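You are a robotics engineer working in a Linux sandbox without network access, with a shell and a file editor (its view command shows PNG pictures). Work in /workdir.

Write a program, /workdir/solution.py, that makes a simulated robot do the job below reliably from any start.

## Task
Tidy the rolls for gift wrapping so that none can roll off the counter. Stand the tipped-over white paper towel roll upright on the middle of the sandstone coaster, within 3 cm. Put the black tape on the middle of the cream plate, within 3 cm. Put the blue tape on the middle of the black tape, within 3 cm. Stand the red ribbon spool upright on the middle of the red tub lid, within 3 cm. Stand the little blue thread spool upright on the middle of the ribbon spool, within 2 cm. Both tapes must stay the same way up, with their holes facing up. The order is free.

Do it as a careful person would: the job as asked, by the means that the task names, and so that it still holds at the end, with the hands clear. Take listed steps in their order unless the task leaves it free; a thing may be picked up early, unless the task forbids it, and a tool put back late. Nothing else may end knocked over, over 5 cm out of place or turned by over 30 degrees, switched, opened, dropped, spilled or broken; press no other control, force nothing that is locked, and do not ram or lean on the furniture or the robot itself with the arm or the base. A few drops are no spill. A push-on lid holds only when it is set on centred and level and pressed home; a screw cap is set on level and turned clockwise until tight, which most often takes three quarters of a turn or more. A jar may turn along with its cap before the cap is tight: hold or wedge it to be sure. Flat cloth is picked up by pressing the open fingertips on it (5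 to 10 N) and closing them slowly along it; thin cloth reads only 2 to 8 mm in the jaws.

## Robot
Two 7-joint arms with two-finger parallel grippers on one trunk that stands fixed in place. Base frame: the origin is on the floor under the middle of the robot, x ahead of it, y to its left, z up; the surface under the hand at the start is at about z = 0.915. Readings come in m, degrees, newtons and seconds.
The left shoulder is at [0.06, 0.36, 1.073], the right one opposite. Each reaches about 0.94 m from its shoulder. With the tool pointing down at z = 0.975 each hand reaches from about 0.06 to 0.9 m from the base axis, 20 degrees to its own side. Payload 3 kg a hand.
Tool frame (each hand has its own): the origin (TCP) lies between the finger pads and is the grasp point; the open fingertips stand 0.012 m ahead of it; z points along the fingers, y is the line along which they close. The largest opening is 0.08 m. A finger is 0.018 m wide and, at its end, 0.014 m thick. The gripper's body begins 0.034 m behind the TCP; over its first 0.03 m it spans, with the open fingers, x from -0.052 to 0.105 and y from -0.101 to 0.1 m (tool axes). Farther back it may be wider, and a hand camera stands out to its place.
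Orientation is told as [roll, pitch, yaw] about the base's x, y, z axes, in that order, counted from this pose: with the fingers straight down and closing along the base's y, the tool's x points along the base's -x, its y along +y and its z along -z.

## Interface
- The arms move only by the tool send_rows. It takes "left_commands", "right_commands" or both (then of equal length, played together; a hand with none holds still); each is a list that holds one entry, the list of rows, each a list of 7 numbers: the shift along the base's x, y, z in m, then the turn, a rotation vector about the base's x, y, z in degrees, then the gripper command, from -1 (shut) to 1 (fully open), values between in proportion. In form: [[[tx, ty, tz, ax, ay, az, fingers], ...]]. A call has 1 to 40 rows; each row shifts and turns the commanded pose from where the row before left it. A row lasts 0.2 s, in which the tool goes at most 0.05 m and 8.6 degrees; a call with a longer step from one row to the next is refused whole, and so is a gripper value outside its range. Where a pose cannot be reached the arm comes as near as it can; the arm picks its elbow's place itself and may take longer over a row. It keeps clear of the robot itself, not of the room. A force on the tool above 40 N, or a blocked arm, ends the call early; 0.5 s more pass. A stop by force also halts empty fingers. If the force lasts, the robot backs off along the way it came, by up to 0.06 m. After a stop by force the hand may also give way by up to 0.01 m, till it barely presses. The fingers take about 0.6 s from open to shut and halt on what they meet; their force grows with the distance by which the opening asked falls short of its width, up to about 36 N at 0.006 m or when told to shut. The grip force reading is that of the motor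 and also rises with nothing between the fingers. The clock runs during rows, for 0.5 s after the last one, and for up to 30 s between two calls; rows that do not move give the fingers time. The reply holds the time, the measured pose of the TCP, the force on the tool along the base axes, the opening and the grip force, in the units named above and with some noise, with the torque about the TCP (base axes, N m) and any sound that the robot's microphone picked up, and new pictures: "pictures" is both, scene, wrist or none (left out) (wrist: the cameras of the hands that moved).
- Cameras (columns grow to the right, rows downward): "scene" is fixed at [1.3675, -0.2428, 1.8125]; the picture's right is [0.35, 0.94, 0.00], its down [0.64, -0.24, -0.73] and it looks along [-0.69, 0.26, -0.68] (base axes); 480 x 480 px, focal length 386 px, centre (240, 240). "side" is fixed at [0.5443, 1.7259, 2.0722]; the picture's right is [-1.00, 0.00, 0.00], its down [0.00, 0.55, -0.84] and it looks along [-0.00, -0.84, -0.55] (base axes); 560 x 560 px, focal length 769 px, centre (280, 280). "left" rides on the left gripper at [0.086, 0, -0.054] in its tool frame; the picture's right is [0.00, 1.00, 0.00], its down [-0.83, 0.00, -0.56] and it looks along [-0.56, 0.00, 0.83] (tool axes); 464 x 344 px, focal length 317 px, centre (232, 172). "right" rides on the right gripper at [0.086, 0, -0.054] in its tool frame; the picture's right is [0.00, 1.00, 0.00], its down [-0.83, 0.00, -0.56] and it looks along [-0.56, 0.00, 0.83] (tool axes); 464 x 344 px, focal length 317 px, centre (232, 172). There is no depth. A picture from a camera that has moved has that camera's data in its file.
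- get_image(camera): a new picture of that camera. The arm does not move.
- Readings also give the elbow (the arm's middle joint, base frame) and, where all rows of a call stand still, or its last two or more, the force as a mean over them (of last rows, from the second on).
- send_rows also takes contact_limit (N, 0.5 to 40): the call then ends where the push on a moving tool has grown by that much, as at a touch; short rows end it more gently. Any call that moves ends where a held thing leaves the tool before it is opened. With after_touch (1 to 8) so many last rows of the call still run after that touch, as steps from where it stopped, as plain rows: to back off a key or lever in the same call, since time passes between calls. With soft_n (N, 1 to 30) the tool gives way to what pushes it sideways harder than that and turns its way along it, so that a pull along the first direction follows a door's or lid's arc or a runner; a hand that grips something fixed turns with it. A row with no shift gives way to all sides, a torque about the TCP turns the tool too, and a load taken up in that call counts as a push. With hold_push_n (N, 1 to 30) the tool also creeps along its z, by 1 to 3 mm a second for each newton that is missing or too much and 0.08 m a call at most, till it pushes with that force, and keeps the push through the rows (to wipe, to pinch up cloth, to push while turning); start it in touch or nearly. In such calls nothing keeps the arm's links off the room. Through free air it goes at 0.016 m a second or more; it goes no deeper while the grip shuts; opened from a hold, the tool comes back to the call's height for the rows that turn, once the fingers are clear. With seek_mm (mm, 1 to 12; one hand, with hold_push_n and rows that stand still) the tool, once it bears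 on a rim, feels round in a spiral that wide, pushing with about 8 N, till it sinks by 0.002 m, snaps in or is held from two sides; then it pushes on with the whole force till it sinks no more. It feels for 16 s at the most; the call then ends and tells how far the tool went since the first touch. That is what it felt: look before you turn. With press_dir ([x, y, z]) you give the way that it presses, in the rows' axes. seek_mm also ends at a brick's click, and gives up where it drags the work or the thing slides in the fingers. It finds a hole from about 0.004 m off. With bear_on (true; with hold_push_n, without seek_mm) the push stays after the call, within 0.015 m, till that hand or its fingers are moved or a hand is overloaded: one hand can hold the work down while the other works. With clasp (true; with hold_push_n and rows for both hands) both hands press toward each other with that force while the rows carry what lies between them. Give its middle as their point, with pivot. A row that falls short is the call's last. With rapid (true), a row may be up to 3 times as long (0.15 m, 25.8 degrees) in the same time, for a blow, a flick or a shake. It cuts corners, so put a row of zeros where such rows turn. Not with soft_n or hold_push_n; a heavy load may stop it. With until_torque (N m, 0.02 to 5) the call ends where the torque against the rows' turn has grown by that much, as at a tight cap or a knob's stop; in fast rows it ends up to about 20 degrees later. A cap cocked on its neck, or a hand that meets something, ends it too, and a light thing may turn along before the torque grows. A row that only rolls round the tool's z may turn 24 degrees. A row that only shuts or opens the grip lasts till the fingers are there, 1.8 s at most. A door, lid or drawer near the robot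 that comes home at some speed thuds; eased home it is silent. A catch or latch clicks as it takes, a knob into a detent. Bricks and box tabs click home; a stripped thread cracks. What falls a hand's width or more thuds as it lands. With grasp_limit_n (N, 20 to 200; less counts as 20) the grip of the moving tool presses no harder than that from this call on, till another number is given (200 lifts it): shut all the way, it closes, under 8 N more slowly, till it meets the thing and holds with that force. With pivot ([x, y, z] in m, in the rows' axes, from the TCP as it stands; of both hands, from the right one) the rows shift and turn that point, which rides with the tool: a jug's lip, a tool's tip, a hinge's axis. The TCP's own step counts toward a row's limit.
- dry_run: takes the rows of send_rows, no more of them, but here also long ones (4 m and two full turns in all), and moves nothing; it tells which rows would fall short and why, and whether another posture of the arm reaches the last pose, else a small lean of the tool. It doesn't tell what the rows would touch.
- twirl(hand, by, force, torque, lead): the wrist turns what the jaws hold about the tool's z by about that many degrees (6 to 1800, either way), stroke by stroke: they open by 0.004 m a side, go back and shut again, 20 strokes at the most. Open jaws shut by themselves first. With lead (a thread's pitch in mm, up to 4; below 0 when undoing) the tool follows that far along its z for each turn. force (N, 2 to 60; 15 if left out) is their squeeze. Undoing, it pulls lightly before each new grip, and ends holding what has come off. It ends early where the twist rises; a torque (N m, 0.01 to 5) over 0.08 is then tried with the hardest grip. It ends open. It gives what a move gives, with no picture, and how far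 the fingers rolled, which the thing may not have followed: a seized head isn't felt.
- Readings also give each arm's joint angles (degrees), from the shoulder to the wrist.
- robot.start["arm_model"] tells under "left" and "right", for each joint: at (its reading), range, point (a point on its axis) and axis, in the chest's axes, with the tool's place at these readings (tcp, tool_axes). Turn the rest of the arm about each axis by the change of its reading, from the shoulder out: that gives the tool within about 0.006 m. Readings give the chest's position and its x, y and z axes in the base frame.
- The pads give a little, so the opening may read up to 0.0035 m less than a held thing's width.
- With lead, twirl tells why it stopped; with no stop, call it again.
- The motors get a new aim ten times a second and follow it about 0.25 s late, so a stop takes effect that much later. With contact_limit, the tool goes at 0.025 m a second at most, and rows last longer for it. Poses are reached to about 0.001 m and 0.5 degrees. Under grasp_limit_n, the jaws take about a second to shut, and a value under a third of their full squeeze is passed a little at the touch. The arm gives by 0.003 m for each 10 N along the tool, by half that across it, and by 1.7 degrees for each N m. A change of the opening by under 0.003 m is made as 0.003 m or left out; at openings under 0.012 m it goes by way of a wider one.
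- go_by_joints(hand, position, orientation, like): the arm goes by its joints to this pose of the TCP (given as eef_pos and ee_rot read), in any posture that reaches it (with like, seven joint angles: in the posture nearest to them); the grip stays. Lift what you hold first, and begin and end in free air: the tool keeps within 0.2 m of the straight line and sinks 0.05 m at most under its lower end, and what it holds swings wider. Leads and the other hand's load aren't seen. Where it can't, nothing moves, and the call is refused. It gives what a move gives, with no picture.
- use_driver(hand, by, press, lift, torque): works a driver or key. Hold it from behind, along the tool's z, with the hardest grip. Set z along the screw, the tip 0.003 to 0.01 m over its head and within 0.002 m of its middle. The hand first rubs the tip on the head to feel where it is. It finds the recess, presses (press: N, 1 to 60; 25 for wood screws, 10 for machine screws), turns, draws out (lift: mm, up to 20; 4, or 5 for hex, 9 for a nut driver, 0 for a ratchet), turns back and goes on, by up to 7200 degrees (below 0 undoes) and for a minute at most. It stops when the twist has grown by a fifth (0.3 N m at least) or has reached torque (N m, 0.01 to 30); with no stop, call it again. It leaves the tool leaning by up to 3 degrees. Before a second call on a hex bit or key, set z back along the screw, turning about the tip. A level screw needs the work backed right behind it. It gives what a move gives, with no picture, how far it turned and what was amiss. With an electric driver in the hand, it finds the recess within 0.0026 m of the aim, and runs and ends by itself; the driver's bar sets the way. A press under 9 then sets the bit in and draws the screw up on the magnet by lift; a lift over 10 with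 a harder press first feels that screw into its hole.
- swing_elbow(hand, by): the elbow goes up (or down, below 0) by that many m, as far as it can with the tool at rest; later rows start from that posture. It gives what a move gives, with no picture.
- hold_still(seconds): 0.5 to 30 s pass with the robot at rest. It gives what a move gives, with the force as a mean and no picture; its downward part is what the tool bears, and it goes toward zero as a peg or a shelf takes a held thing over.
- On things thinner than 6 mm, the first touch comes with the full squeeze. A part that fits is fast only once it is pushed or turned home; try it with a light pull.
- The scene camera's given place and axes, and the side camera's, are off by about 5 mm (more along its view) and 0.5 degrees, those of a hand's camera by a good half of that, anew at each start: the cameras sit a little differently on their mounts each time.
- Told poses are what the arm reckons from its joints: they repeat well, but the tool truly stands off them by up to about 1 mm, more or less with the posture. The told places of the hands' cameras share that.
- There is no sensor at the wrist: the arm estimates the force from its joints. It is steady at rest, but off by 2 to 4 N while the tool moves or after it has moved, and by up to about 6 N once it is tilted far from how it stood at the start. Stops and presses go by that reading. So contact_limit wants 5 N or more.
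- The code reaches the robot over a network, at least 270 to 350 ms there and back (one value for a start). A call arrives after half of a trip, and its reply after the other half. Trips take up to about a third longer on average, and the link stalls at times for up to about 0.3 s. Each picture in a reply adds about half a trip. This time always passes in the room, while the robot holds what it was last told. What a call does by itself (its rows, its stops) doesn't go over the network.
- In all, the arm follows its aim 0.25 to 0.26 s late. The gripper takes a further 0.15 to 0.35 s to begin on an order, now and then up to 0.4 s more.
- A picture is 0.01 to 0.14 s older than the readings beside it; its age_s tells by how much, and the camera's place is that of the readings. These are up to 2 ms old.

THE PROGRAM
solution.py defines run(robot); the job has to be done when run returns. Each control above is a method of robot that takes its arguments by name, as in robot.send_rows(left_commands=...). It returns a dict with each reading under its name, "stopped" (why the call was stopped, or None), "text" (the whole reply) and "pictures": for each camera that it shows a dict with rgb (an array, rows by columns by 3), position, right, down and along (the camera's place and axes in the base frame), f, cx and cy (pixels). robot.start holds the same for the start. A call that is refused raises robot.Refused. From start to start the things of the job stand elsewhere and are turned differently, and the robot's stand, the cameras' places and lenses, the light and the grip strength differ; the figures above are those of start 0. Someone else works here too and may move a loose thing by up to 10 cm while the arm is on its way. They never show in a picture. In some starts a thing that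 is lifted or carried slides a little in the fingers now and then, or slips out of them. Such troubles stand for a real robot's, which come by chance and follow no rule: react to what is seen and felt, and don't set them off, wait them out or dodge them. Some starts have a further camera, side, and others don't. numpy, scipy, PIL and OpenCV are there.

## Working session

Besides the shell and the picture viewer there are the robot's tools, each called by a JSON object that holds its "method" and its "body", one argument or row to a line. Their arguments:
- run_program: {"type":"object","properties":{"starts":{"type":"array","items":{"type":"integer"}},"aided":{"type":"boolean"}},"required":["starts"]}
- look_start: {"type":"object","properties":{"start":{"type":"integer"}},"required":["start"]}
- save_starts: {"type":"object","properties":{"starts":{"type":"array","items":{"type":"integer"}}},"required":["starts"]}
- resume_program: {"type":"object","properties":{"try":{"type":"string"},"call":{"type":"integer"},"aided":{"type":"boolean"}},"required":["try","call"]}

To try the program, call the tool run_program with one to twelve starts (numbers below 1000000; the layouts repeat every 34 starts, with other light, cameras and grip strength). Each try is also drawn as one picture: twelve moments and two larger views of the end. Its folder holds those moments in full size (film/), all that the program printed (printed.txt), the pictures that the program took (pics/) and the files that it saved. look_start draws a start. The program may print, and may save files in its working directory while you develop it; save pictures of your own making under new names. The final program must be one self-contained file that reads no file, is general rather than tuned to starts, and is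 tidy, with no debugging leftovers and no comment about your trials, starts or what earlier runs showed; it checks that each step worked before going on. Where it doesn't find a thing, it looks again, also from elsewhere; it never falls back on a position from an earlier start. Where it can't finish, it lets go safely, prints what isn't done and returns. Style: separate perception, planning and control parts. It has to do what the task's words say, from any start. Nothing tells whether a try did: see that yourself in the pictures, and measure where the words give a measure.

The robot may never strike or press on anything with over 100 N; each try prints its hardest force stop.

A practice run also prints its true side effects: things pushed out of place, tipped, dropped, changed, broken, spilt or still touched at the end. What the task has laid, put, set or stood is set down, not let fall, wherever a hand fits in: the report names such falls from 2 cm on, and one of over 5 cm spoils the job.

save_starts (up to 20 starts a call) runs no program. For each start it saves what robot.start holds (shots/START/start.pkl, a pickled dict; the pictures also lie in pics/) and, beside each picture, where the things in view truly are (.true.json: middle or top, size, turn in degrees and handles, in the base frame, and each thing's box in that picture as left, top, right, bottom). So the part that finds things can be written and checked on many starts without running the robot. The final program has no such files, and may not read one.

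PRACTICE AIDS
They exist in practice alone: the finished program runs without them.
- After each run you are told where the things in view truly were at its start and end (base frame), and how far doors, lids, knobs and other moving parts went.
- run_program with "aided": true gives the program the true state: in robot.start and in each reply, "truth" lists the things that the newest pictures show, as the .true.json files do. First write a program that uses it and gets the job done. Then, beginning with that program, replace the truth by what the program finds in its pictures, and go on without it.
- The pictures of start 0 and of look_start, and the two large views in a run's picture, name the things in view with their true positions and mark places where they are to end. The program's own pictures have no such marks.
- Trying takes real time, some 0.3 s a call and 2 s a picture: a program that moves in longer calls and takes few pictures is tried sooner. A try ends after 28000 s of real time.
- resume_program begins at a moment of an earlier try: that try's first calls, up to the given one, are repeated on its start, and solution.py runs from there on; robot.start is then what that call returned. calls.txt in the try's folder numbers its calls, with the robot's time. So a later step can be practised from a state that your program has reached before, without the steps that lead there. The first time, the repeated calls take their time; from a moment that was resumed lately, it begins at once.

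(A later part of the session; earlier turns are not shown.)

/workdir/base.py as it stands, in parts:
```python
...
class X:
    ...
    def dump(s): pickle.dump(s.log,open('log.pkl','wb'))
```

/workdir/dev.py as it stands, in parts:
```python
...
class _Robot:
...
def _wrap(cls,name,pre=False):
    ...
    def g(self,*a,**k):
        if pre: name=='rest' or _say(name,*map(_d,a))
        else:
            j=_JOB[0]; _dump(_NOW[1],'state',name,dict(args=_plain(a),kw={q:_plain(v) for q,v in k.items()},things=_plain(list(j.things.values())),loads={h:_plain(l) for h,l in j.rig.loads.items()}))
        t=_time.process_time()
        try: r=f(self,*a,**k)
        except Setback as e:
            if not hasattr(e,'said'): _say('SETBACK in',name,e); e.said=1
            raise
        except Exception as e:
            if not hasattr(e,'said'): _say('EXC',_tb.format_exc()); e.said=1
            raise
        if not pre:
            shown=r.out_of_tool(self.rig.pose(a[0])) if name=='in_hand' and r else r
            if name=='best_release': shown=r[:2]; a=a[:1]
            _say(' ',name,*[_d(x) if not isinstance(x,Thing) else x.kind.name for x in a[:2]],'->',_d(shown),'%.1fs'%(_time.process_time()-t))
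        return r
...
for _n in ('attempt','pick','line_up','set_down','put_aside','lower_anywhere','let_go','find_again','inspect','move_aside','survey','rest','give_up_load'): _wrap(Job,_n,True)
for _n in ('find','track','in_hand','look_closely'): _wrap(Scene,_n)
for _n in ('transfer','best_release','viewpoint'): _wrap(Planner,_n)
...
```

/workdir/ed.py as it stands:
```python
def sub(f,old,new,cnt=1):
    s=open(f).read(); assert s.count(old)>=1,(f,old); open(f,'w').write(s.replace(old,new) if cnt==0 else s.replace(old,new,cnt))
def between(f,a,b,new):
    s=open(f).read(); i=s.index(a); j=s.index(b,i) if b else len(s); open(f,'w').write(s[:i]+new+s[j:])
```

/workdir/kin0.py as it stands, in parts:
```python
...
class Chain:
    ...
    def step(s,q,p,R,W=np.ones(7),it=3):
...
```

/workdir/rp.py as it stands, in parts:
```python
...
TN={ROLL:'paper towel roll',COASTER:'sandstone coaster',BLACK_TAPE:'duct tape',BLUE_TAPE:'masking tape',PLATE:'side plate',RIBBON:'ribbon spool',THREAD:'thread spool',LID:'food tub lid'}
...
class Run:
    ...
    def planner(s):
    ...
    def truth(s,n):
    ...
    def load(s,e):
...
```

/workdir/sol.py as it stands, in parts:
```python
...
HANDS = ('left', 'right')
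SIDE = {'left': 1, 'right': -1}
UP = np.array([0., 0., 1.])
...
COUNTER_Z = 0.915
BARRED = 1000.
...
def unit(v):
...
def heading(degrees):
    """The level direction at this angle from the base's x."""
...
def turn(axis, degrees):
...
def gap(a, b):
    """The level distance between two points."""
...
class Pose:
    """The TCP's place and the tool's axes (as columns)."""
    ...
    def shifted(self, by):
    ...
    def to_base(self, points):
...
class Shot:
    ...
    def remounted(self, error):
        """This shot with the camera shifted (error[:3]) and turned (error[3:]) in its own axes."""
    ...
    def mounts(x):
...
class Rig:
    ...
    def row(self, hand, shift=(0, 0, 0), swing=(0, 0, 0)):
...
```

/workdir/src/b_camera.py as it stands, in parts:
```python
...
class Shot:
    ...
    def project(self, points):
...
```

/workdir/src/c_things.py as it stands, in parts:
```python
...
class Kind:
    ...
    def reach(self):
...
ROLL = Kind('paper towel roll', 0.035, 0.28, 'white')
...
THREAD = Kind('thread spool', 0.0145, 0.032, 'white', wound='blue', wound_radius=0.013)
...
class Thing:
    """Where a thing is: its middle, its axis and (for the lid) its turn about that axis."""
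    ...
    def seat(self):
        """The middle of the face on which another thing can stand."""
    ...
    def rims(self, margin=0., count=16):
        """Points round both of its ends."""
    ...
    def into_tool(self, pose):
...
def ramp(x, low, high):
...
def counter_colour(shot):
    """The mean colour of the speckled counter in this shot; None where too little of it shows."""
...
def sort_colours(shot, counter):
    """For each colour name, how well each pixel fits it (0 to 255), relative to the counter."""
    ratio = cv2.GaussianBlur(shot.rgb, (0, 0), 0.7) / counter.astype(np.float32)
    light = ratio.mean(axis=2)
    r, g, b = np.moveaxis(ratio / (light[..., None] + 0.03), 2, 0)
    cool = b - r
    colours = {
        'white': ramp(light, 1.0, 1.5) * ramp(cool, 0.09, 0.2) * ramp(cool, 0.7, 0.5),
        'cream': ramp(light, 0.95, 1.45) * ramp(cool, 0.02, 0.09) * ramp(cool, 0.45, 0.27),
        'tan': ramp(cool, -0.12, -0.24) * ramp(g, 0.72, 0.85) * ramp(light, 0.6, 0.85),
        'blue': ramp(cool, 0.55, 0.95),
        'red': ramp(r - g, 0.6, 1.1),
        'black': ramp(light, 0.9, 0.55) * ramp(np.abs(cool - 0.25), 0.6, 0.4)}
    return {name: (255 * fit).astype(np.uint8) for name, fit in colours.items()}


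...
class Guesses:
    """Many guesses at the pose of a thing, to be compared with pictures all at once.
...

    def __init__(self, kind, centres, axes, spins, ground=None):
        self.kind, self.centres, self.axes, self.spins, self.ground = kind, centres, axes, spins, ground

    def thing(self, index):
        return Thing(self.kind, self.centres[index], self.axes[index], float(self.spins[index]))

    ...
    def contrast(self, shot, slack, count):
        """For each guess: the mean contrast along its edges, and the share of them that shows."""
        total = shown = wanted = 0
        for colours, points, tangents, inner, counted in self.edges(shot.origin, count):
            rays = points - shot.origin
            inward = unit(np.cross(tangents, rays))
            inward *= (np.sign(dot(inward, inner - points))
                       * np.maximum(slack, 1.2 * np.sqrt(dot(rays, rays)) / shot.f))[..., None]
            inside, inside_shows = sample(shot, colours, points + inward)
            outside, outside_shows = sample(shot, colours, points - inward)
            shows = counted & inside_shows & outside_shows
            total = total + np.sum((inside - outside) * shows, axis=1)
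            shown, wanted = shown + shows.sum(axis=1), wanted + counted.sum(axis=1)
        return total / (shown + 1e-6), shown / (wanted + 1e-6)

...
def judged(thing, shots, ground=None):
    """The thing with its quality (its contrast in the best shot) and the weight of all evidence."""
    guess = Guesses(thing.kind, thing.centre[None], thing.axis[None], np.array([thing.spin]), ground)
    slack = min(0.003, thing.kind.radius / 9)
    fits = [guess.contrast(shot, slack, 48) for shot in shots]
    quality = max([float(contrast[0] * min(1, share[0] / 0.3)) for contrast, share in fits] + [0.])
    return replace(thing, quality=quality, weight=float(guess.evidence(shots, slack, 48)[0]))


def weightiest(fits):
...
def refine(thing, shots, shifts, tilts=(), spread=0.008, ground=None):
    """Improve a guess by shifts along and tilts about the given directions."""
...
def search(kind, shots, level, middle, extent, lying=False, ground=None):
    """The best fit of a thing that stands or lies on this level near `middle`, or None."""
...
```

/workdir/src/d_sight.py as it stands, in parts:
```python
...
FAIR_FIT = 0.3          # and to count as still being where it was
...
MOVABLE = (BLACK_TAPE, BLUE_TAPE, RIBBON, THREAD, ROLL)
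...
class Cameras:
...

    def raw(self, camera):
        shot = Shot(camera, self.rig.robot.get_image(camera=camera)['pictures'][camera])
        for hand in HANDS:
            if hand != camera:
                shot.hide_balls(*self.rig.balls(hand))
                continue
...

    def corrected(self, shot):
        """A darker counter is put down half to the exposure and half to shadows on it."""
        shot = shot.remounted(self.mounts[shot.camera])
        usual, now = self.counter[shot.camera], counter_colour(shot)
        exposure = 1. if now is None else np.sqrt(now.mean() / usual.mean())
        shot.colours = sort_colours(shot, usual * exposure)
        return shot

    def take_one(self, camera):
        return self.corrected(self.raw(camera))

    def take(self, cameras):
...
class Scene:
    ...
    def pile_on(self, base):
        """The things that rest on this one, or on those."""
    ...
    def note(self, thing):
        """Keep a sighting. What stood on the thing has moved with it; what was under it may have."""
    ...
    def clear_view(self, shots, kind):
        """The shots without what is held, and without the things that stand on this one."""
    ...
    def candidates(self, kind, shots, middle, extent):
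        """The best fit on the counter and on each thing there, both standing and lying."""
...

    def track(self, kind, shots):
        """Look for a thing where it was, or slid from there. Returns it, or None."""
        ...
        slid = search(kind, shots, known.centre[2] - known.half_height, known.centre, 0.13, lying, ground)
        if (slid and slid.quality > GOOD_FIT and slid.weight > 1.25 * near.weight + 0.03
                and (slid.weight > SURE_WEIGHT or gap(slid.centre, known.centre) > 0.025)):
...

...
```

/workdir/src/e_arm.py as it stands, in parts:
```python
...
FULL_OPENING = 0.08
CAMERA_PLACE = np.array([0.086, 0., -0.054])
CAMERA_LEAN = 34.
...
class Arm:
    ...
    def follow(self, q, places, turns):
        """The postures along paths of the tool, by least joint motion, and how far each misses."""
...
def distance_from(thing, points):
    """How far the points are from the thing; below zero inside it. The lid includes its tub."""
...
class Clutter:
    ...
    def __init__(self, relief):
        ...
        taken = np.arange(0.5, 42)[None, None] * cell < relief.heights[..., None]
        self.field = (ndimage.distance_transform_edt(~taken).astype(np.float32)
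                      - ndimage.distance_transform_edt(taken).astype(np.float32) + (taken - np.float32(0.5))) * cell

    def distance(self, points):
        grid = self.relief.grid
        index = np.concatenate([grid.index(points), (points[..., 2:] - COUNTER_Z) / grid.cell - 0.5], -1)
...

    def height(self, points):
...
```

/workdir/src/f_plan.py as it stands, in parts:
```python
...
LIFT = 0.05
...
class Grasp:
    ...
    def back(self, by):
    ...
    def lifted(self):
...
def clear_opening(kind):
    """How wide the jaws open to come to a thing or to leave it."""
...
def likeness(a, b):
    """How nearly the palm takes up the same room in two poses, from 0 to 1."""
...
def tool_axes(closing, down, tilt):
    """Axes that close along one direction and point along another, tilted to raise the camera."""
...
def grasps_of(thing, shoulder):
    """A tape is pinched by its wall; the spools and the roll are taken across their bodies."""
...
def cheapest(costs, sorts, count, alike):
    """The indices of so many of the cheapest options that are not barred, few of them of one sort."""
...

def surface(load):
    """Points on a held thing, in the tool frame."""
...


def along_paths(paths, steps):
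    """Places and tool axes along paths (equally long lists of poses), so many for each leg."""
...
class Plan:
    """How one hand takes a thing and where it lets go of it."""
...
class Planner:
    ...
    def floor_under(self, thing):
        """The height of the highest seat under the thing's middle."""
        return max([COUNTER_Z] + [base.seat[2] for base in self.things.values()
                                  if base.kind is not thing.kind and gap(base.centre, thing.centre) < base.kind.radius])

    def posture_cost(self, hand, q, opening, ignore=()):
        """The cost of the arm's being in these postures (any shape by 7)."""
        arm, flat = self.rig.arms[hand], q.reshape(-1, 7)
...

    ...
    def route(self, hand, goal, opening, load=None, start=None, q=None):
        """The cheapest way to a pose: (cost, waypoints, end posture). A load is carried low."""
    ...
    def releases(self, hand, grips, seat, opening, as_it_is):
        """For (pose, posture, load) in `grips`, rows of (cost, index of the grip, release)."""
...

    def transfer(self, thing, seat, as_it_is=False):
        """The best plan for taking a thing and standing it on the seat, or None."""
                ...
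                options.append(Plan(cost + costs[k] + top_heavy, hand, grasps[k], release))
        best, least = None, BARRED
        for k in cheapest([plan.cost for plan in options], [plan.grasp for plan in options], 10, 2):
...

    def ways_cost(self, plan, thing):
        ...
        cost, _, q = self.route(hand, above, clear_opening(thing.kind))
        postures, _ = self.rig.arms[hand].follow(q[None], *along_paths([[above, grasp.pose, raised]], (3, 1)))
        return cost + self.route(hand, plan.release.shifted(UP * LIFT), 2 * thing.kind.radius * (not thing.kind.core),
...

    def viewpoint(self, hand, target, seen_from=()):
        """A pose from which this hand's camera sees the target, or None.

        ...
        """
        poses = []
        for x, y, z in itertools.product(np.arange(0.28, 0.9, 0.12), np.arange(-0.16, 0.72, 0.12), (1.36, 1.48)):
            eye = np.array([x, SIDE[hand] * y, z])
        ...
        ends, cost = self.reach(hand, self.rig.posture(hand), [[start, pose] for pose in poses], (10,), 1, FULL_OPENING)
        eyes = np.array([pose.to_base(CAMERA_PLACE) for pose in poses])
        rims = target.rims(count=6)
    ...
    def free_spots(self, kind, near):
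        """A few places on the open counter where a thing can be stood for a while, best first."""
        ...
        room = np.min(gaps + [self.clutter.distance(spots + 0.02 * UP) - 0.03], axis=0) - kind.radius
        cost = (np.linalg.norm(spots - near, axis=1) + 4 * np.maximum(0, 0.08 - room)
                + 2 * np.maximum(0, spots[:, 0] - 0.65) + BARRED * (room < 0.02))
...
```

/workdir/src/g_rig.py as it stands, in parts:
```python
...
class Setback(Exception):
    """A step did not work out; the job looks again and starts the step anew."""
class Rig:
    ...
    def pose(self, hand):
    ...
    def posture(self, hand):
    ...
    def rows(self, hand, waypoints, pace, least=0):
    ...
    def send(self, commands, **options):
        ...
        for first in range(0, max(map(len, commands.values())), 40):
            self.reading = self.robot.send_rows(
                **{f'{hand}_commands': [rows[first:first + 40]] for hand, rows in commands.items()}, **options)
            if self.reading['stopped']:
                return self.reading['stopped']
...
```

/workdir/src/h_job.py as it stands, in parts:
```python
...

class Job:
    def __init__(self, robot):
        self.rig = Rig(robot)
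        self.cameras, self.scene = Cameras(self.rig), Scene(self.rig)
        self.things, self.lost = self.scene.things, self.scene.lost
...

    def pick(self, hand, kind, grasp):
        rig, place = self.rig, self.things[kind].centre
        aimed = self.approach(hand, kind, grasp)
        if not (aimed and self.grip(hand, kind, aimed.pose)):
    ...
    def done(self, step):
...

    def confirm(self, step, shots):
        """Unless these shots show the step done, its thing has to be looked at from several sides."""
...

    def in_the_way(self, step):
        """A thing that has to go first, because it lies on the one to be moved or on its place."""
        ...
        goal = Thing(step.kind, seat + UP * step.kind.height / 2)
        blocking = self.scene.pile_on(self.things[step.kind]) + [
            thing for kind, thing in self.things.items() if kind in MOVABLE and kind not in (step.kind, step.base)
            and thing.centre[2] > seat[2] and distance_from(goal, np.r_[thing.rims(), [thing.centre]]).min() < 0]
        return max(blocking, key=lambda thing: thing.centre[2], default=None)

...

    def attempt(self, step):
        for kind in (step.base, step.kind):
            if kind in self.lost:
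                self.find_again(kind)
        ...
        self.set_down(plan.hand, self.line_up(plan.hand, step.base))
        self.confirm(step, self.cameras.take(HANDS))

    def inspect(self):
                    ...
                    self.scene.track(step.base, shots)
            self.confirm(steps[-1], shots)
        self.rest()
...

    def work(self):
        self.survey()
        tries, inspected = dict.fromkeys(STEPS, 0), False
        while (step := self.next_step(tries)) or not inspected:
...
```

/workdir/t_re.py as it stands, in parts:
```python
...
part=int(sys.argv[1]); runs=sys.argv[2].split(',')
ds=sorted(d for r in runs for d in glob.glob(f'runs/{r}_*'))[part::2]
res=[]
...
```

View /workdir/v.png

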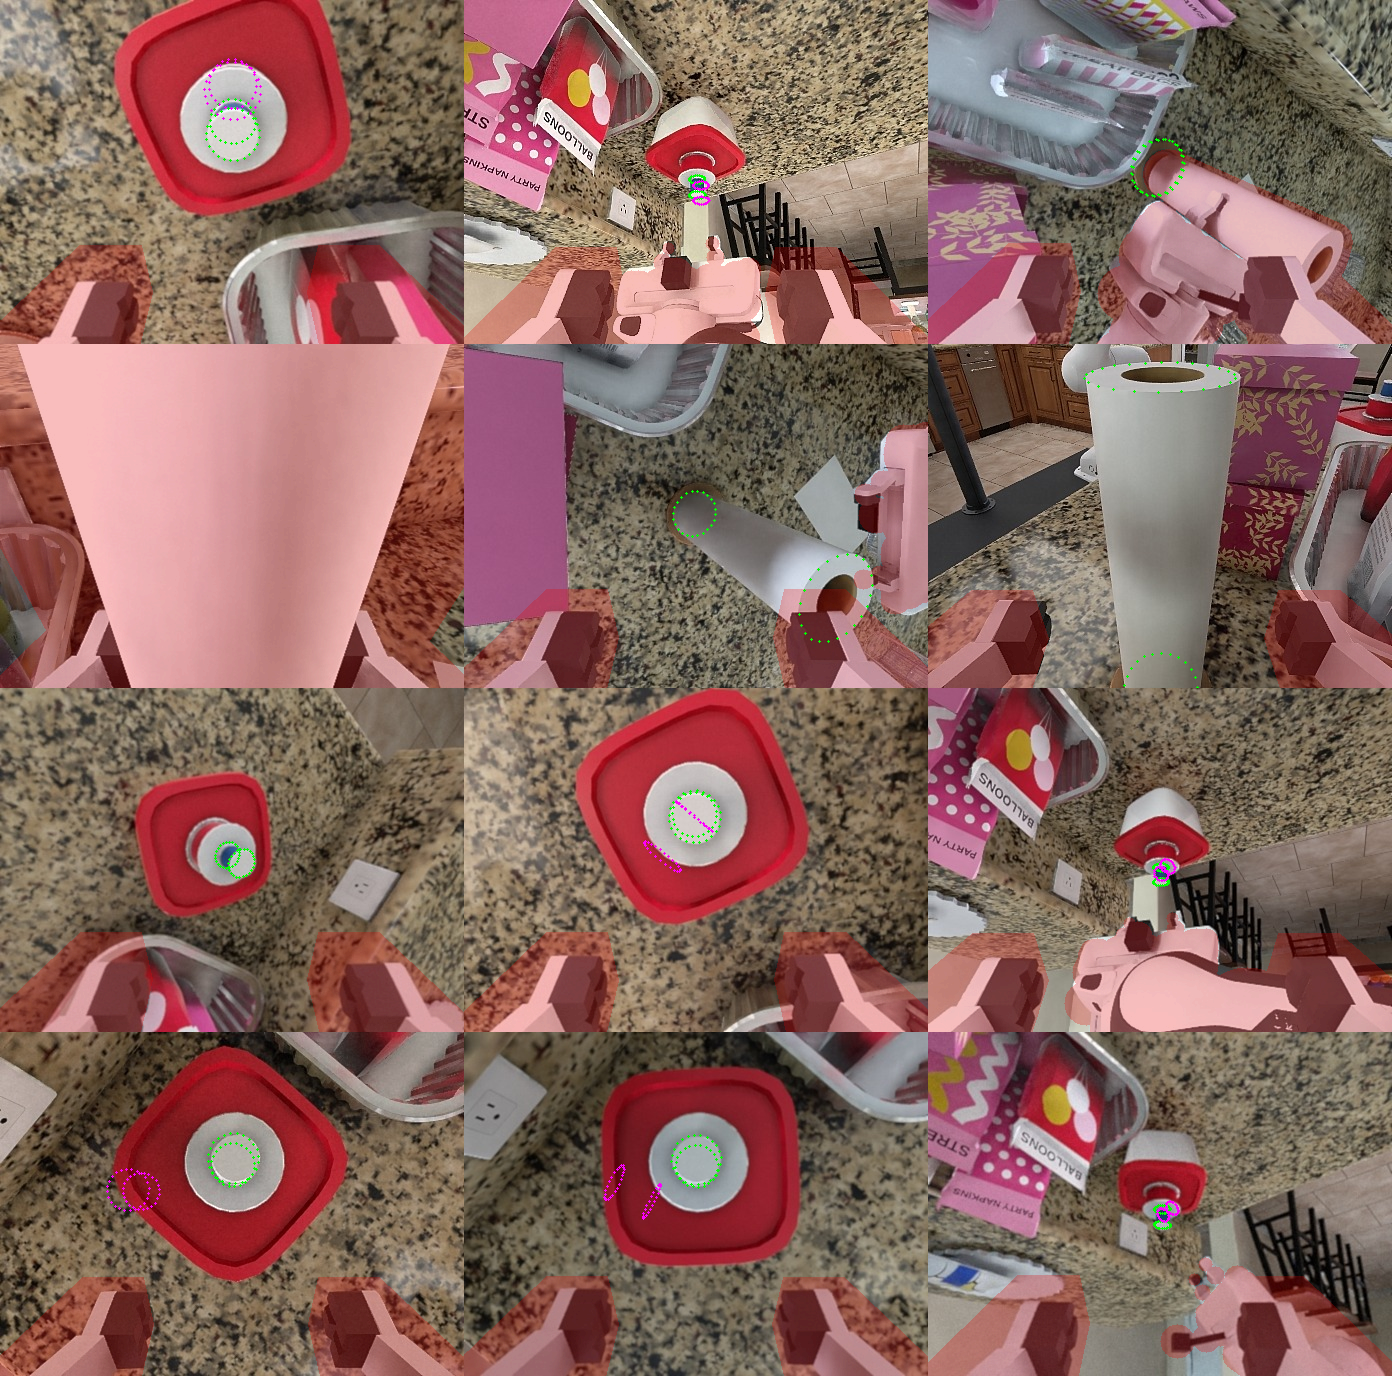

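```bash
cd /workdir && cat > /tmp/e.py <<'E'
import sys; sys.path.insert(0,'/workdir')
from ed import *
f='src/d_sight.py'
between(f,"    def corrected(self","    def take_one(",'''    def corrected(self, shot):
        shot = shot.remounted(self.mounts[shot.camera])
        shot.colours = sort_colours(shot, self.counter[shot.camera])
        return shot

''')
between(f,"    def track(self","        if (slid and",'''    def nearby(self, known, shots):
        """The best fit close to where a thing was. Too little tells a lying roll's place along its axis."""
        ground, lying = self.ground(known), known.lean > 55
        shifts = [unit(np.cross(known.axis, UP))] if lying and known.kind is ROLL else np.eye(3)[:2]
        return weightiest([refine(known, shots, shifts, [UP] * lying, 0.005, ground), judged(known, shots, ground)])

    def confirm(self, kind, shots):
        """Check that a thing stands as it was left. It is in doubt if another fit is clearly better."""
        shots = self.clear_view(shots, kind)
        near = self.nearby(self.things[kind], shots)
        rivals = filter(None, self.candidates(kind, shots, near.centre, 0.05))
        if near.quality > FAIR_FIT and all(rival.weight < 1.3 * near.weight + 0.05 for rival in rivals):
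            self.note(near)
        else:
            self.lost.add(kind)

    def track(self, kind, shots):
        """Look for a thing where it was, or slid from there. Returns it, or None."""
        known, shots = self.things[kind], self.clear_view(shots, kind)
        near, level = self.nearby(known, shots), known.centre[2] - known.half_height
        slid = search(kind, shots, level, known.centre, 0.13, known.lean > 55, self.ground(known))
''')
f='src/c_things.py'
sub(f,'''    """For each colour name, how well each pixel fits it (0 to 255), relative to the counter."""
    ratio = cv2.GaussianBlur(shot.rgb, (0, 0), 0.7) / counter.astype(np.float32)
''','''    """For each colour name, how well each pixel fits it (0 to 255), relative to the counter.

    The counter may look dim from a shadow on it alone, which makes nothing else less black.
    """
    now = counter_colour(shot)
    exposure = 1. if now is None else float(now.mean() / counter.mean())
    ratio = cv2.GaussianBlur(shot.rgb, (0, 0), 0.7) / (counter * exposure).astype(np.float32)
''')
sub(f,"'black': ramp(light, 0.9, 0.55)","'black': ramp(light * exposure ** 0.5, 0.9, 0.55)")
sub(f,"shown / (wanted + 1e-6)","shown / np.maximum(wanted, 0.75 * count)")
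f='src/h_job.py'
between(f,"    def confirm(self","    def in_the_way(","")
sub(f,"self.confirm(step, self.cameras.take(HANDS))","self.scene.confirm(step.kind, self.cameras.take(HANDS))")
sub(f,"self.confirm(steps[-1], shots)","self.scene.confirm(steps[-1].kind, shots)")
f='dev.py'
sub(f,"for _n in ('find','track','in_hand','look_closely')","for _n in ('find','track','in_hand','look_closely','confirm')")
sub(f,"            if name=='best_release'","            if name=='confirm': shown=[a[0] not in self.lost,self.things[a[0]]]\n            if name=='best_release'")
E
python /tmp/e.py && sh build.sh dev && cat > t_cf.py <<'E'
"""Replay post-release finds as confirms, also with wrong expectations."""
from rp import *
part=int(sys.argv[1]); runs=sys.argv[2].split(',')
ds=sorted(d for r in runs for d in glob.glob(f'runs/{r}_*'))[part::2]
res=[]; rng=np.random.default_rng(0)
for d in ds:
    run,st=d[5:].split('_start'); r=Run(run,int(st)); sc=r.job.scene
    for e in r.states:
        if not(e[2]=='confirm' or e[2]=='find' and e[3]['args'][3]==0.05): continue
        a,kw=r.load(e); kind=a[0]; known=sc.things[kind]; T=r.truth(e[0]).get(TN[kind])
        saved=dict(sc.things); row=[d[5:],e[0],kind.name,len(a[1]),T['tilt'] if 'tilt' in T else 0]
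        for off in (0,0.012,0.025):
            sc.things.update(saved); sc.lost.clear()
            sc.things[kind]=replace(known,centre=known.centre+off*heading(rng.uniform(0,360)))
            sc.confirm(kind,a[1]); t=sc.things[kind]
            row.append((kind not in sc.lost,round(1000*gap(t.centre,T['centre'])),round(t.quality,2),round(t.weight,2)))
        res.append(row)
pickle.dump(res,open(f'/tmp/cf{part}.pkl','wb'))
E
python t_cf.py 0 008,009,012 & python t_cf.py 1 008,009,012; wait; cat > t_cf2.py <<'E'
import pickle,numpy as np,collections
res=sorted(pickle.load(open('/tmp/cf0.pkl','rb'))+pickle.load(open('/tmp/cf1.pkl','rb')))
G=collections.defaultdict(list)
for r in res:
    if not r[5][0] or any(x[0] and x[1]>7 for x in r[5:]): print(*r)
    G[r[2],r[3]].append(r[5])
for k in sorted(G): g=np.array(G[k]); print(k,len(g),g[:,0].mean().round(2),np.percentile(g[:,1],[50,95]),np.percentile(g[:,2],[0,5,50]))
E
python t_cf2.py
```

```text
008_start29 139 thread spool 2 0 (True, 1, 0.56, 0.56) (True, 0, 0.56, 0.55) (True, 23, 0.98, 0.47)
008_start30 245 paper towel roll 2 180 (True, 5, 0.44, 0.19) (True, 5, 0.43, 0.18) (True, 22, 0.35, 0.15)
009_start23 114 ribbon spool 2 0 (False, 25, 0.82, 0.67) (False, 29, 0.82, 0.67) (True, 1, 0.99, 1.42)
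009_start39 226 thread spool 2 0 (True, 5, 0.52, 0.37) (True, 6, 0.52, 0.37) (True, 8, 0.47, 0.32)
012_start40 143 thread spool 2 0 (False, 1, 0.95, 0.8) (True, 8, 0.33, 0.18) (False, 24, 0.95, 0.8)
012_start40 201 paper towel roll 3 180 (True, 6, 0.82, 1.37) (True, 8, 0.78, 1.25) (False, 24, 0.94, 0.92)
('black tape', 2) 36 1.0 [1. 2.] [0.72   0.7525 0.81  ]
('black tape', 3) 1 1.0 [1. 1.] [0.87 0.87 0.87]
('blue tape', 2) 35 1.0 [1. 2.] [0.97  0.987 1.   ]
('blue tape', 3) 35 1.0 [1. 2.] [0.89  0.921 0.99 ]
('paper towel roll', 2) 34 1.0 [1.   3.35] [0.44   0.5255 0.92  ]
('paper towel roll', 3) 34 1.0 [2. 4.] [0.79  0.813 0.95 ]
('ribbon spool', 2) 37 0.97 [1.  3.4] [0.82  0.938 1.   ]
('ribbon spool', 3) 1 1.0 [1. 1.] [0.99 0.99 0.99]
('thread spool', 2) 36 0.97 [1.5  5.25] [0.36   0.3975 0.58  ]
('thread spool', 3) 35 1.0 [1. 2.] [0.43  0.477 0.6  ]
```

```bash
cd /workdir && awk 'length>110 {print FILENAME":"FNR": "length}' src/*.py | wc -l; awk 'length>116 {print FILENAME":"FNR": "$0}' src/*.py; python -m pyflakes sol.py 2>&1 | head; python - <<'E'
import ast,re,collections
s=open('/workdir/sol.py').read(); t=ast.parse(s)
names=[n.name for n in ast.walk(t) if isinstance(n,(ast.FunctionDef,ast.ClassDef))]
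names+=[x.id for n in t.body if isinstance(n,ast.Assign) for tg in n.targets for x in ast.walk(tg) if isinstance(x,ast.Name)]
for n in sorted(set(names)):
    c=len(re.findall(r'\b'+n+r'\b',s))
    if c<2: print('unused',n)
print([n.name for n in ast.walk(t) if isinstance(n,(ast.FunctionDef,ast.ClassDef)) and not ast.get_docstring(n) and n.end_lineno-n.lineno>9])
E
```

```text
22
src/b_camera.py:60:                 cv2.circle(self.usable, self.project(centre).astype(int).tolist(), int(self.f * radius / depth), 0, -1)
src/d_sight.py:180:         scores = Guesses(squeezed, pose.to_base(centres), axes @ pose.R.T, 0 * tilts[:, 0]).evidence(shots, 0.006, 12)
src/f_plan.py:193:         danger = (self.clutter.height(points) > 0.03) + 2 * ramp(self.clutter.relief.front - points[..., 0], -0.02, 0.02)
src/f_plan.py:202:                                   if base.kind is not thing.kind and gap(base.centre, thing.centre) < base.kind.radius])
src/f_plan.py:298:             postures, costs = self.reach(hand, self.rig.posture(hand), paths, (10, 1, 1, 1), 4, opening, (thing.kind,))
src/f_plan.py:321:         return cost + self.route(hand, plan.release.shifted(UP * LIFT), 2 * thing.kind.radius * (not thing.kind.core),
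src/f_plan.py:340:         ends, cost = self.reach(hand, self.rig.posture(hand), [[start, pose] for pose in poses], (10,), 1, FULL_OPENING)
python3.13: No module named pyflakes
unused __str__
unused run
['Job', '__init__', 'raw', 'attempt', 'work']
```

```bash
cd /workdir && awk 'length>110 {print FILENAME":"FNR": "$0}' src/*.py
```

```text
src/b_camera.py:60:                 cv2.circle(self.usable, self.project(centre).astype(int).tolist(), int(self.f * radius / depth), 0, -1)
src/c_things.py:266:     guesses = Guesses(thing.kind, thing.centre + slides * thing.axis, thing.axis + 0 * slides, 0 * slides[:, 0])
src/d_sight.py:118:                 fit = search(kind, shots, base.seat[2], base.centre, base.kind.radius, lying, base.kind.colour)
src/d_sight.py:137:         return weightiest([refine(known, shots, shifts, [UP] * lying, 0.005, ground), judged(known, shots, ground)])
src/d_sight.py:178:         centres, axes = turns.apply(load.centre + slides * load.axis + depths * deeper), turns.apply(load.axis)
src/d_sight.py:180:         scores = Guesses(squeezed, pose.to_base(centres), axes @ pose.R.T, 0 * tilts[:, 0]).evidence(shots, 0.006, 12)
src/e_arm.py:108:                       - ndimage.distance_transform_edt(taken).astype(np.float32) + (taken - np.float32(0.5))) * cell
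src/f_plan.py:35:         return replace(self, pose=Pose(after.centre + spin @ (self.pose.p - before.centre), spin @ self.pose.R))
src/f_plan.py:140:         paths += [[start, first, Pose(middle, turn(unit(swing), by) @ start.R), last, goal] for first in firsts]
src/f_plan.py:193:         danger = (self.clutter.height(points) > 0.03) + 2 * ramp(self.clutter.relief.front - points[..., 0], -0.02, 0.02)
src/f_plan.py:202:                                   if base.kind is not thing.kind and gap(base.centre, thing.centre) < base.kind.radius])
src/f_plan.py:298:             postures, costs = self.reach(hand, self.rig.posture(hand), paths, (10, 1, 1, 1), 4, opening, (thing.kind,))
src/f_plan.py:299:             costs += [grasp.cost + 80 * sum(likeness(grasp.pose, pose) for pose in failed) for grasp in grasps]
src/f_plan.py:321:         return cost + self.route(hand, plan.release.shifted(UP * LIFT), 2 * thing.kind.radius * (not thing.kind.core),
src/f_plan.py:330:         for x, y, z in itertools.product(np.arange(0.28, 0.9, 0.12), np.arange(-0.16, 0.72, 0.12), (1.36, 1.48)):
src/f_plan.py:340:         ends, cost = self.reach(hand, self.rig.posture(hand), [[start, pose] for pose in poses], (10,), 1, FULL_OPENING)
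src/f_plan.py:364:         gaps = [distance_from(thing, spots + 0.02 * UP) for thing in self.things.values() if thing.kind is not kind]
src/g_rig.py:55:                 **{f'{hand}_commands': [rows[first:first + 40]] for hand, rows in commands.items()}, **options)
src/h_job.py:125:         """Come up to a thing, looking at it twice. Returns the grasp as aimed then, or None if it has moved."""
src/h_job.py:156:             raise Setback(f'the {kind.name} ' + ('is not between the jaws' if aimed else 'is not where it was'))
src/h_job.py:276:             thing for kind, thing in self.things.items() if kind in MOVABLE and kind not in (step.kind, step.base)
src/h_job.py:277:             and thing.centre[2] > seat[2] and distance_from(goal, np.r_[thing.rims(), [thing.centre]]).min() < 0]
```

```bash
cd /workdir && cat > /tmp/e.py <<'E'
import sys; sys.path.insert(0,'/workdir')
from ed import *
f='src/b_camera.py'
sub(f,"""                cv2.circle(self.usable, self.project(centre).astype(int).tolist(), int(self.f * radius / depth), 0, -1)
""","""                pixel = self.project(centre).astype(int).tolist()
                cv2.circle(self.usable, pixel, int(self.f * radius / depth), 0, -1)
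""")
f='src/c_things.py'
sub(f,"""    def __init__(self, kind, centres, axes, spins, ground=None):
        self.kind, self.centres, self.axes, self.spins, self.ground = kind, centres, axes, spins, ground
""","""    def __init__(self, kind, centres, axes, spins=0., ground=None):
        self.kind, self.centres, self.ground = kind, centres, ground
        self.axes, self.spins = np.broadcast_to(axes, centres.shape), np.broadcast_to(spins, len(centres))
""")
sub(f,"Thing(self.kind, self.centres[index], self.axes[index], float","Thing(self.kind, self.centres[index], self.axes[index].copy(), float")
sub(f,"thing.centre + slides * thing.axis, thing.axis + 0 * slides, 0 * slides[:, 0])","thing.centre + slides * thing.axis, thing.axis)")
sub(f,"thing.centre[None], thing.axis[None], np.array([thing.spin]), ground)","thing.centre[None], thing.axis, thing.spin, ground)")
f='src/d_sight.py'
sub(f,"""                fit = search(kind, shots, base.seat[2], base.centre, base.kind.radius, lying, base.kind.colour)
""","""                fit = search(kind, shots, base.seat[2], base.centre, base.kind.radius,
                             lying, base.kind.colour)
""")
sub(f,"""        return weightiest([refine(known, shots, shifts, [UP] * lying, 0.005, ground), judged(known, shots, ground)])
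""","""        refined = refine(known, shots, shifts, [UP] * lying, 0.005, ground)
        return weightiest([refined, judged(known, shots, ground)])
""")
sub(f,"""        centres, axes = turns.apply(load.centre + slides * load.axis + depths * deeper), turns.apply(load.axis)
""","""        centres = turns.apply(load.centre + slides * load.axis + depths * deeper)
        axes = turns.apply(load.axis)
""")
sub(f,"Guesses(squeezed, pose.to_base(centres), axes @ pose.R.T, 0 * tilts[:, 0])","Guesses(squeezed, pose.to_base(centres), axes @ pose.R.T)")
sub(f,"""    def raw(self, camera):
""","""    def raw(self, camera):
        \"\"\"A new shot in which the robot's own arms and fingers are marked as in the way.\"\"\"
""")
f='src/e_arm.py'
between(f,"        self.field = (ndimage","\n    def distance(self","""        outside, inside = ndimage.distance_transform_edt(~taken), ndimage.distance_transform_edt(taken)
        self.field = ((outside - inside + taken - 0.5) * cell).astype(np.float32)
""")
f='src/f_plan.py'
sub(f,"""        return replace(self, pose=Pose(after.centre + spin @ (self.pose.p - before.centre), spin @ self.pose.R))
""","""        place = after.centre + spin @ (self.pose.p - before.centre)
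        return replace(self, pose=Pose(place, spin @ self.pose.R))
""")
sub(f,"""        paths += [[start, first, Pose(middle, turn(unit(swing), by) @ start.R), last, goal] for first in firsts]
""","""        waypoint = Pose(middle, turn(unit(swing), by) @ start.R)
        paths += [[start, first, waypoint, last, goal] for first in firsts]
""")
sub(f,"""        danger = (self.clutter.height(points) > 0.03) + 2 * ramp(self.clutter.relief.front - points[..., 0], -0.02, 0.02)
""","""        over_edge = ramp(self.clutter.relief.front - points[..., 0], -0.02, 0.02)
        danger = (self.clutter.height(points) > 0.03) + 2 * over_edge
""")
between(f,"        return max([COUNTER_Z] + [base.seat","\n    def posture_cost","""        return max((base.seat[2] for base in self.things.values()
                    if base.kind is not thing.kind and gap(base.centre, thing.centre) < base.kind.radius),
                   default=COUNTER_Z)
""")
between(f,"    def transfer(self","        best, least = None, BARRED",'''    def plans(self, hand, thing, seat, as_it_is):
        """This hand's pairs of a grasp and a release, costed without the ways to and between them."""
        grasps = grasps_of(thing, self.rig.arms[hand].shoulder)
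        if not grasps:
            return
        start, q, opening = self.rig.pose(hand), self.rig.posture(hand), clear_opening(thing.kind)
        paths = [[start, grasp.back(grasp.look_from), grasp.back(grasp.pause_at), grasp.pose, grasp.lifted()]
                 for grasp in grasps]
        postures, costs = self.reach(hand, q, paths, (10, 1, 1, 1), 4, opening, (thing.kind,))
        failed = [pose for place, pose in self.failed_grasps if gap(place, thing.centre) < 0.02]
        costs += [grasp.cost + 80 * sum(likeness(grasp.pose, pose) for pose in failed) for grasp in grasps]
        loads = [thing.into_tool(grasp.pose) for grasp in grasps]
        holds = [tuple(np.round(np.r_[load.centre, load.axis], 3)) for load in loads]
        kept = cheapest(costs, holds, 60, 9)
        grips = [(paths[k][-1], postures[k, -1], loads[k]) for k in kept]
        for cost, index, release in self.releases(hand, grips, seat, opening, as_it_is):
            top_heavy = max(0., seat[2] + thing.kind.height / 2 - release.p[2]) / 0.01
            yield Plan(cost + costs[kept[index]] + top_heavy, hand, grasps[kept[index]], release)

    def transfer(self, thing, seat, as_it_is=False):
        """The best plan for taking a thing and standing it on the seat, or None."""
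        options = [plan for hand in HANDS for plan in self.plans(hand, thing, seat, as_it_is)]
''')
between(f,"        postures, _ = self.rig.arms[hand].follow(q[None]","\n    def viewpoint",'''        down_and_up = along_paths([[above, grasp.pose, raised]], (3, 1))
        q = self.rig.arms[hand].follow(q[None], *down_and_up)[0][0, -1]
        opening, load = 0. if thing.kind.core else 2 * thing.kind.radius, thing.into_tool(grasp.pose)
        return cost + self.route(hand, plan.release.shifted(UP * LIFT), opening, load, raised, q)[0]
''')
between(f,"        poses = []\n        for x, y, z in itertools","        eyes = np.array(",'''        poses = list(facing(hand, target.centre))
        if not poses:
            return None
        paths = [[self.rig.pose(hand), pose] for pose in poses]
        ends, cost = self.reach(hand, self.rig.posture(hand), paths, (10,), 1, FULL_OPENING)
''')
sub(f,"def surface(load):",'''def facing(hand, point):
    """Poses high over the counter in which this hand's camera looks at the point."""
    for x, y, z in itertools.product(np.arange(0.28, 0.9, 0.12), np.arange(-0.16, 0.72, 0.12), (1.36, 1.48)):
        eye = np.array([x, SIDE[hand] * y, z])
        ray = unit(point - eye)
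        for roll in range(0, 360, 60):
            R = tool_axes(turn(ray, roll) @ unit(np.cross(UP, ray) + [0, 1e-6, 0]), ray, CAMERA_LEAN)
            if R[2, 2] < -0.75 and np.linalg.norm(point - eye) < 0.9:
                yield Pose(eye - R @ CAMERA_PLACE, R)


def surface(load):''')
between(f,"        gaps = [distance_from(thing, spots + 0.02","        cost = (np.linalg.norm(spots - near",'''        raised = spots + 0.02 * UP
        gaps = [distance_from(thing, raised) for thing in self.things.values() if thing.kind is not kind]
        room = np.min(gaps + [self.clutter.distance(raised) - 0.03], axis=0) - kind.radius
''')
f='src/g_rig.py'
between(f,"            self.reading = self.robot.send_rows(","            if self.reading['stopped']:",'''            call = {f'{hand}_commands': [rows[first:first + 40]] for hand, rows in commands.items()}
            self.reading = self.robot.send_rows(**call, **options)
''')
f='src/h_job.py'
sub(f,"Come up to a thing, looking at it twice. Returns the grasp as aimed then, or None if it has moved.","Come up to a thing while watching it. Returns the grasp as last aimed; None if it has moved.")
sub(f,"""            raise Setback(f'the {kind.name} ' + ('is not between the jaws' if aimed else 'is not where it was'))
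""","""            raise Setback(f'the {kind.name} is not {"between the jaws" if aimed else "where it was"}')
""")
sub(f,"""    def pick(self, hand, kind, grasp):
""","""    def pick(self, hand, kind, grasp):
        \"\"\"Take a thing and lift it. After a miss it is looked for again, and taken in another way.\"\"\"
""")
between(f,"        blocking = self.scene.pile_on(","        return max(blocking",'''        others = [self.things[kind] for kind in self.things.keys() & set(MOVABLE) - {step.kind, step.base}]
        blocking = self.scene.pile_on(self.things[step.kind]) + [
            thing for thing in others if thing.centre[2] > seat[2]
            and distance_from(goal, np.r_[thing.rims(), [thing.centre]]).min() < 0]
''')
sub(f,"""    def attempt(self, step):
""","""    def attempt(self, step):
        \"\"\"Carry out a step, or else move the thing that hinders it.\"\"\"
""")
sub(f,"""    def work(self):
""","""    def work(self):
        \"\"\"Go on until a last look at the piles leaves nothing that can still be done.\"\"\"
""")
sub(f,"""class Job:
""","""class Job:
    \"\"\"Ties perception, planning and control together.\"\"\"

""")
sub(f,"""        others = [self.things[kind] for kind in self.things.keys() & set(MOVABLE) - {step.kind, step.base}]
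""","""        others = [thing for kind, thing in self.things.items()
                  if kind in MOVABLE and kind not in (step.kind, step.base)]
""")
E
python /tmp/e.py && sh build.sh dev && awk 'length>110 {print FILENAME":"FNR": "$0}' src/*.py; cat > /tmp/t.py <<'E'
import sys; sys.path.insert(0,'/workdir')
from rp import *
r=Run('012',44)
for e in r.states:
    if e[2] in('transfer','viewpoint','in_hand','best_release'):
        P=r.planner(); a,kw=r.load(e)
        x=getattr(P if e[2]!='in_hand' else r.job.scene,e[2])(*a,**kw)
        print(e[0],e[2],(round(x.cost),x.hand,x.grasp.pose.p) if isinstance(x,Plan) else x.p if isinstance(x,Pose) else x and x[0])
print(P.free_spots(THREAD,np.array([.6,.3,.915])),P.floor_under(r.job.things[THREAD]))
E
python /tmp/t.py; grep -E "transfer|viewpoint|best_rel" runs/012_start44/log.txt | cut -c1-130
```

```text
27 transfer (14, 'right', array([ 0.387, -0.144,  0.944]))
35 best_release 9.731178456108902
36 viewpoint [0.592 0.243 1.316]
57 transfer (11, 'left', array([0.631, 0.237, 0.932]))
65 transfer (12, 'left', array([0.636, 0.33 , 0.932]))
73 best_release 7.353830589593615
74 viewpoint [ 0.445 -0.251  1.3  ]
95 transfer (12, 'left', array([0.535, 0.479, 0.937]))
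103 best_release 7.900427579385514
104 viewpoint [0.589 0.113 1.344]
125 transfer (15, 'left', array([0.409, 0.323, 0.933]))
133 best_release 10.28699901035953
134 viewpoint [0.589 0.113 1.348]
155 transfer (20, 'right', array([ 0.849, -0.475,  0.956]))
167 best_release 12.539784344267957
168 viewpoint [ 0.378 -0.233  1.292]
173 in_hand None
193 viewpoint [0.32  0.024 1.285]
197 viewpoint [0.783 0.487 1.293]
201 viewpoint [ 0.456 -0.354  1.282]
[array([0.6  , 0.3  , 0.915]), array([0.48 , 0.3  , 0.915]), array([0.6  , 0.42 , 0.915])] 1.0580001605114377
  33.0   transfer black tape (444 7 922) -> <plan 14 right g(387 -144 944)(0 0 30) r(398 20 951)(0 0 75)> 4.2s
  66.7   best_release right -> [9.73 <(397 8 951)(0 0 90)>] 1.3s
  72.2   viewpoint left plate -> <(592 243 1316)(-0 -6 -122)> 0.2s
 104.0   transfer blue tape (444 9 970) -> <plan 11 left g(631 237 932)(0 0 -30) r(476 42 987)(0 0 -45)> 0.9s
 118.0   transfer blue tape (444 9 970) -> <plan 12 left g(636 330 932)(0 0 -10) r(473 45 987)(0 0 -40)> 0.7s
 132.2   best_release left -> [7.35 <(474 44 987)(-0 0 -40)>] 1.0s
 137.4   viewpoint right black tape -> <(445 -251 1300)(33 10 36)> 0.2s
 165.7   transfer ribbon spool (890 430 1018) -> <plan 12 left g(535 479 937)(0 -20 -10) r(890 430 1041)(0 -20 -25)> 0.5s
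 179.3   best_release left -> [7.90 <(891 430 1041)(-0 -20 -25)>] 1.1s
 184.8   viewpoint right tub lid -> <(589 113 1344)(0 -23 47)> 0.2s
 216.5   transfer thread spool (889 432 1058) -> <plan 15 left g(409 323 933)(0 44 30) r(889 432 1077)(0 44 135)> 14.5s
 243.8   best_release left -> [10.29 <(889 432 1077)(0 44 135)>] 6.5s
 256.1   viewpoint right ribbon spool -> <(589 113 1348)(0 -25 47)> 0.2s
 289.2   transfer paper towel roll (453 -434 922) -> <plan 20 right g(849 -475 956)(-0 -6 -14) r(449 -438 1082)(0 84 -134)> 14.7s
 324.3   best_release right -> [12.54 <(451 -438 1081)(-1 84 -121)>] 6.3s
 337.9   viewpoint left coaster -> <(378 -233 1292)(29 15 -127)> 0.2s
 373.8   viewpoint left blue tape -> <(320 24 1285)(23 19 -73)> 0.3s
 377.9   viewpoint left thread spool -> <(783 487 1293)(29 14 -93)> 0.2s
 384.2   viewpoint right paper towel roll -> <(456 -354 1282)(-21 21 -14)> 0.2s
```

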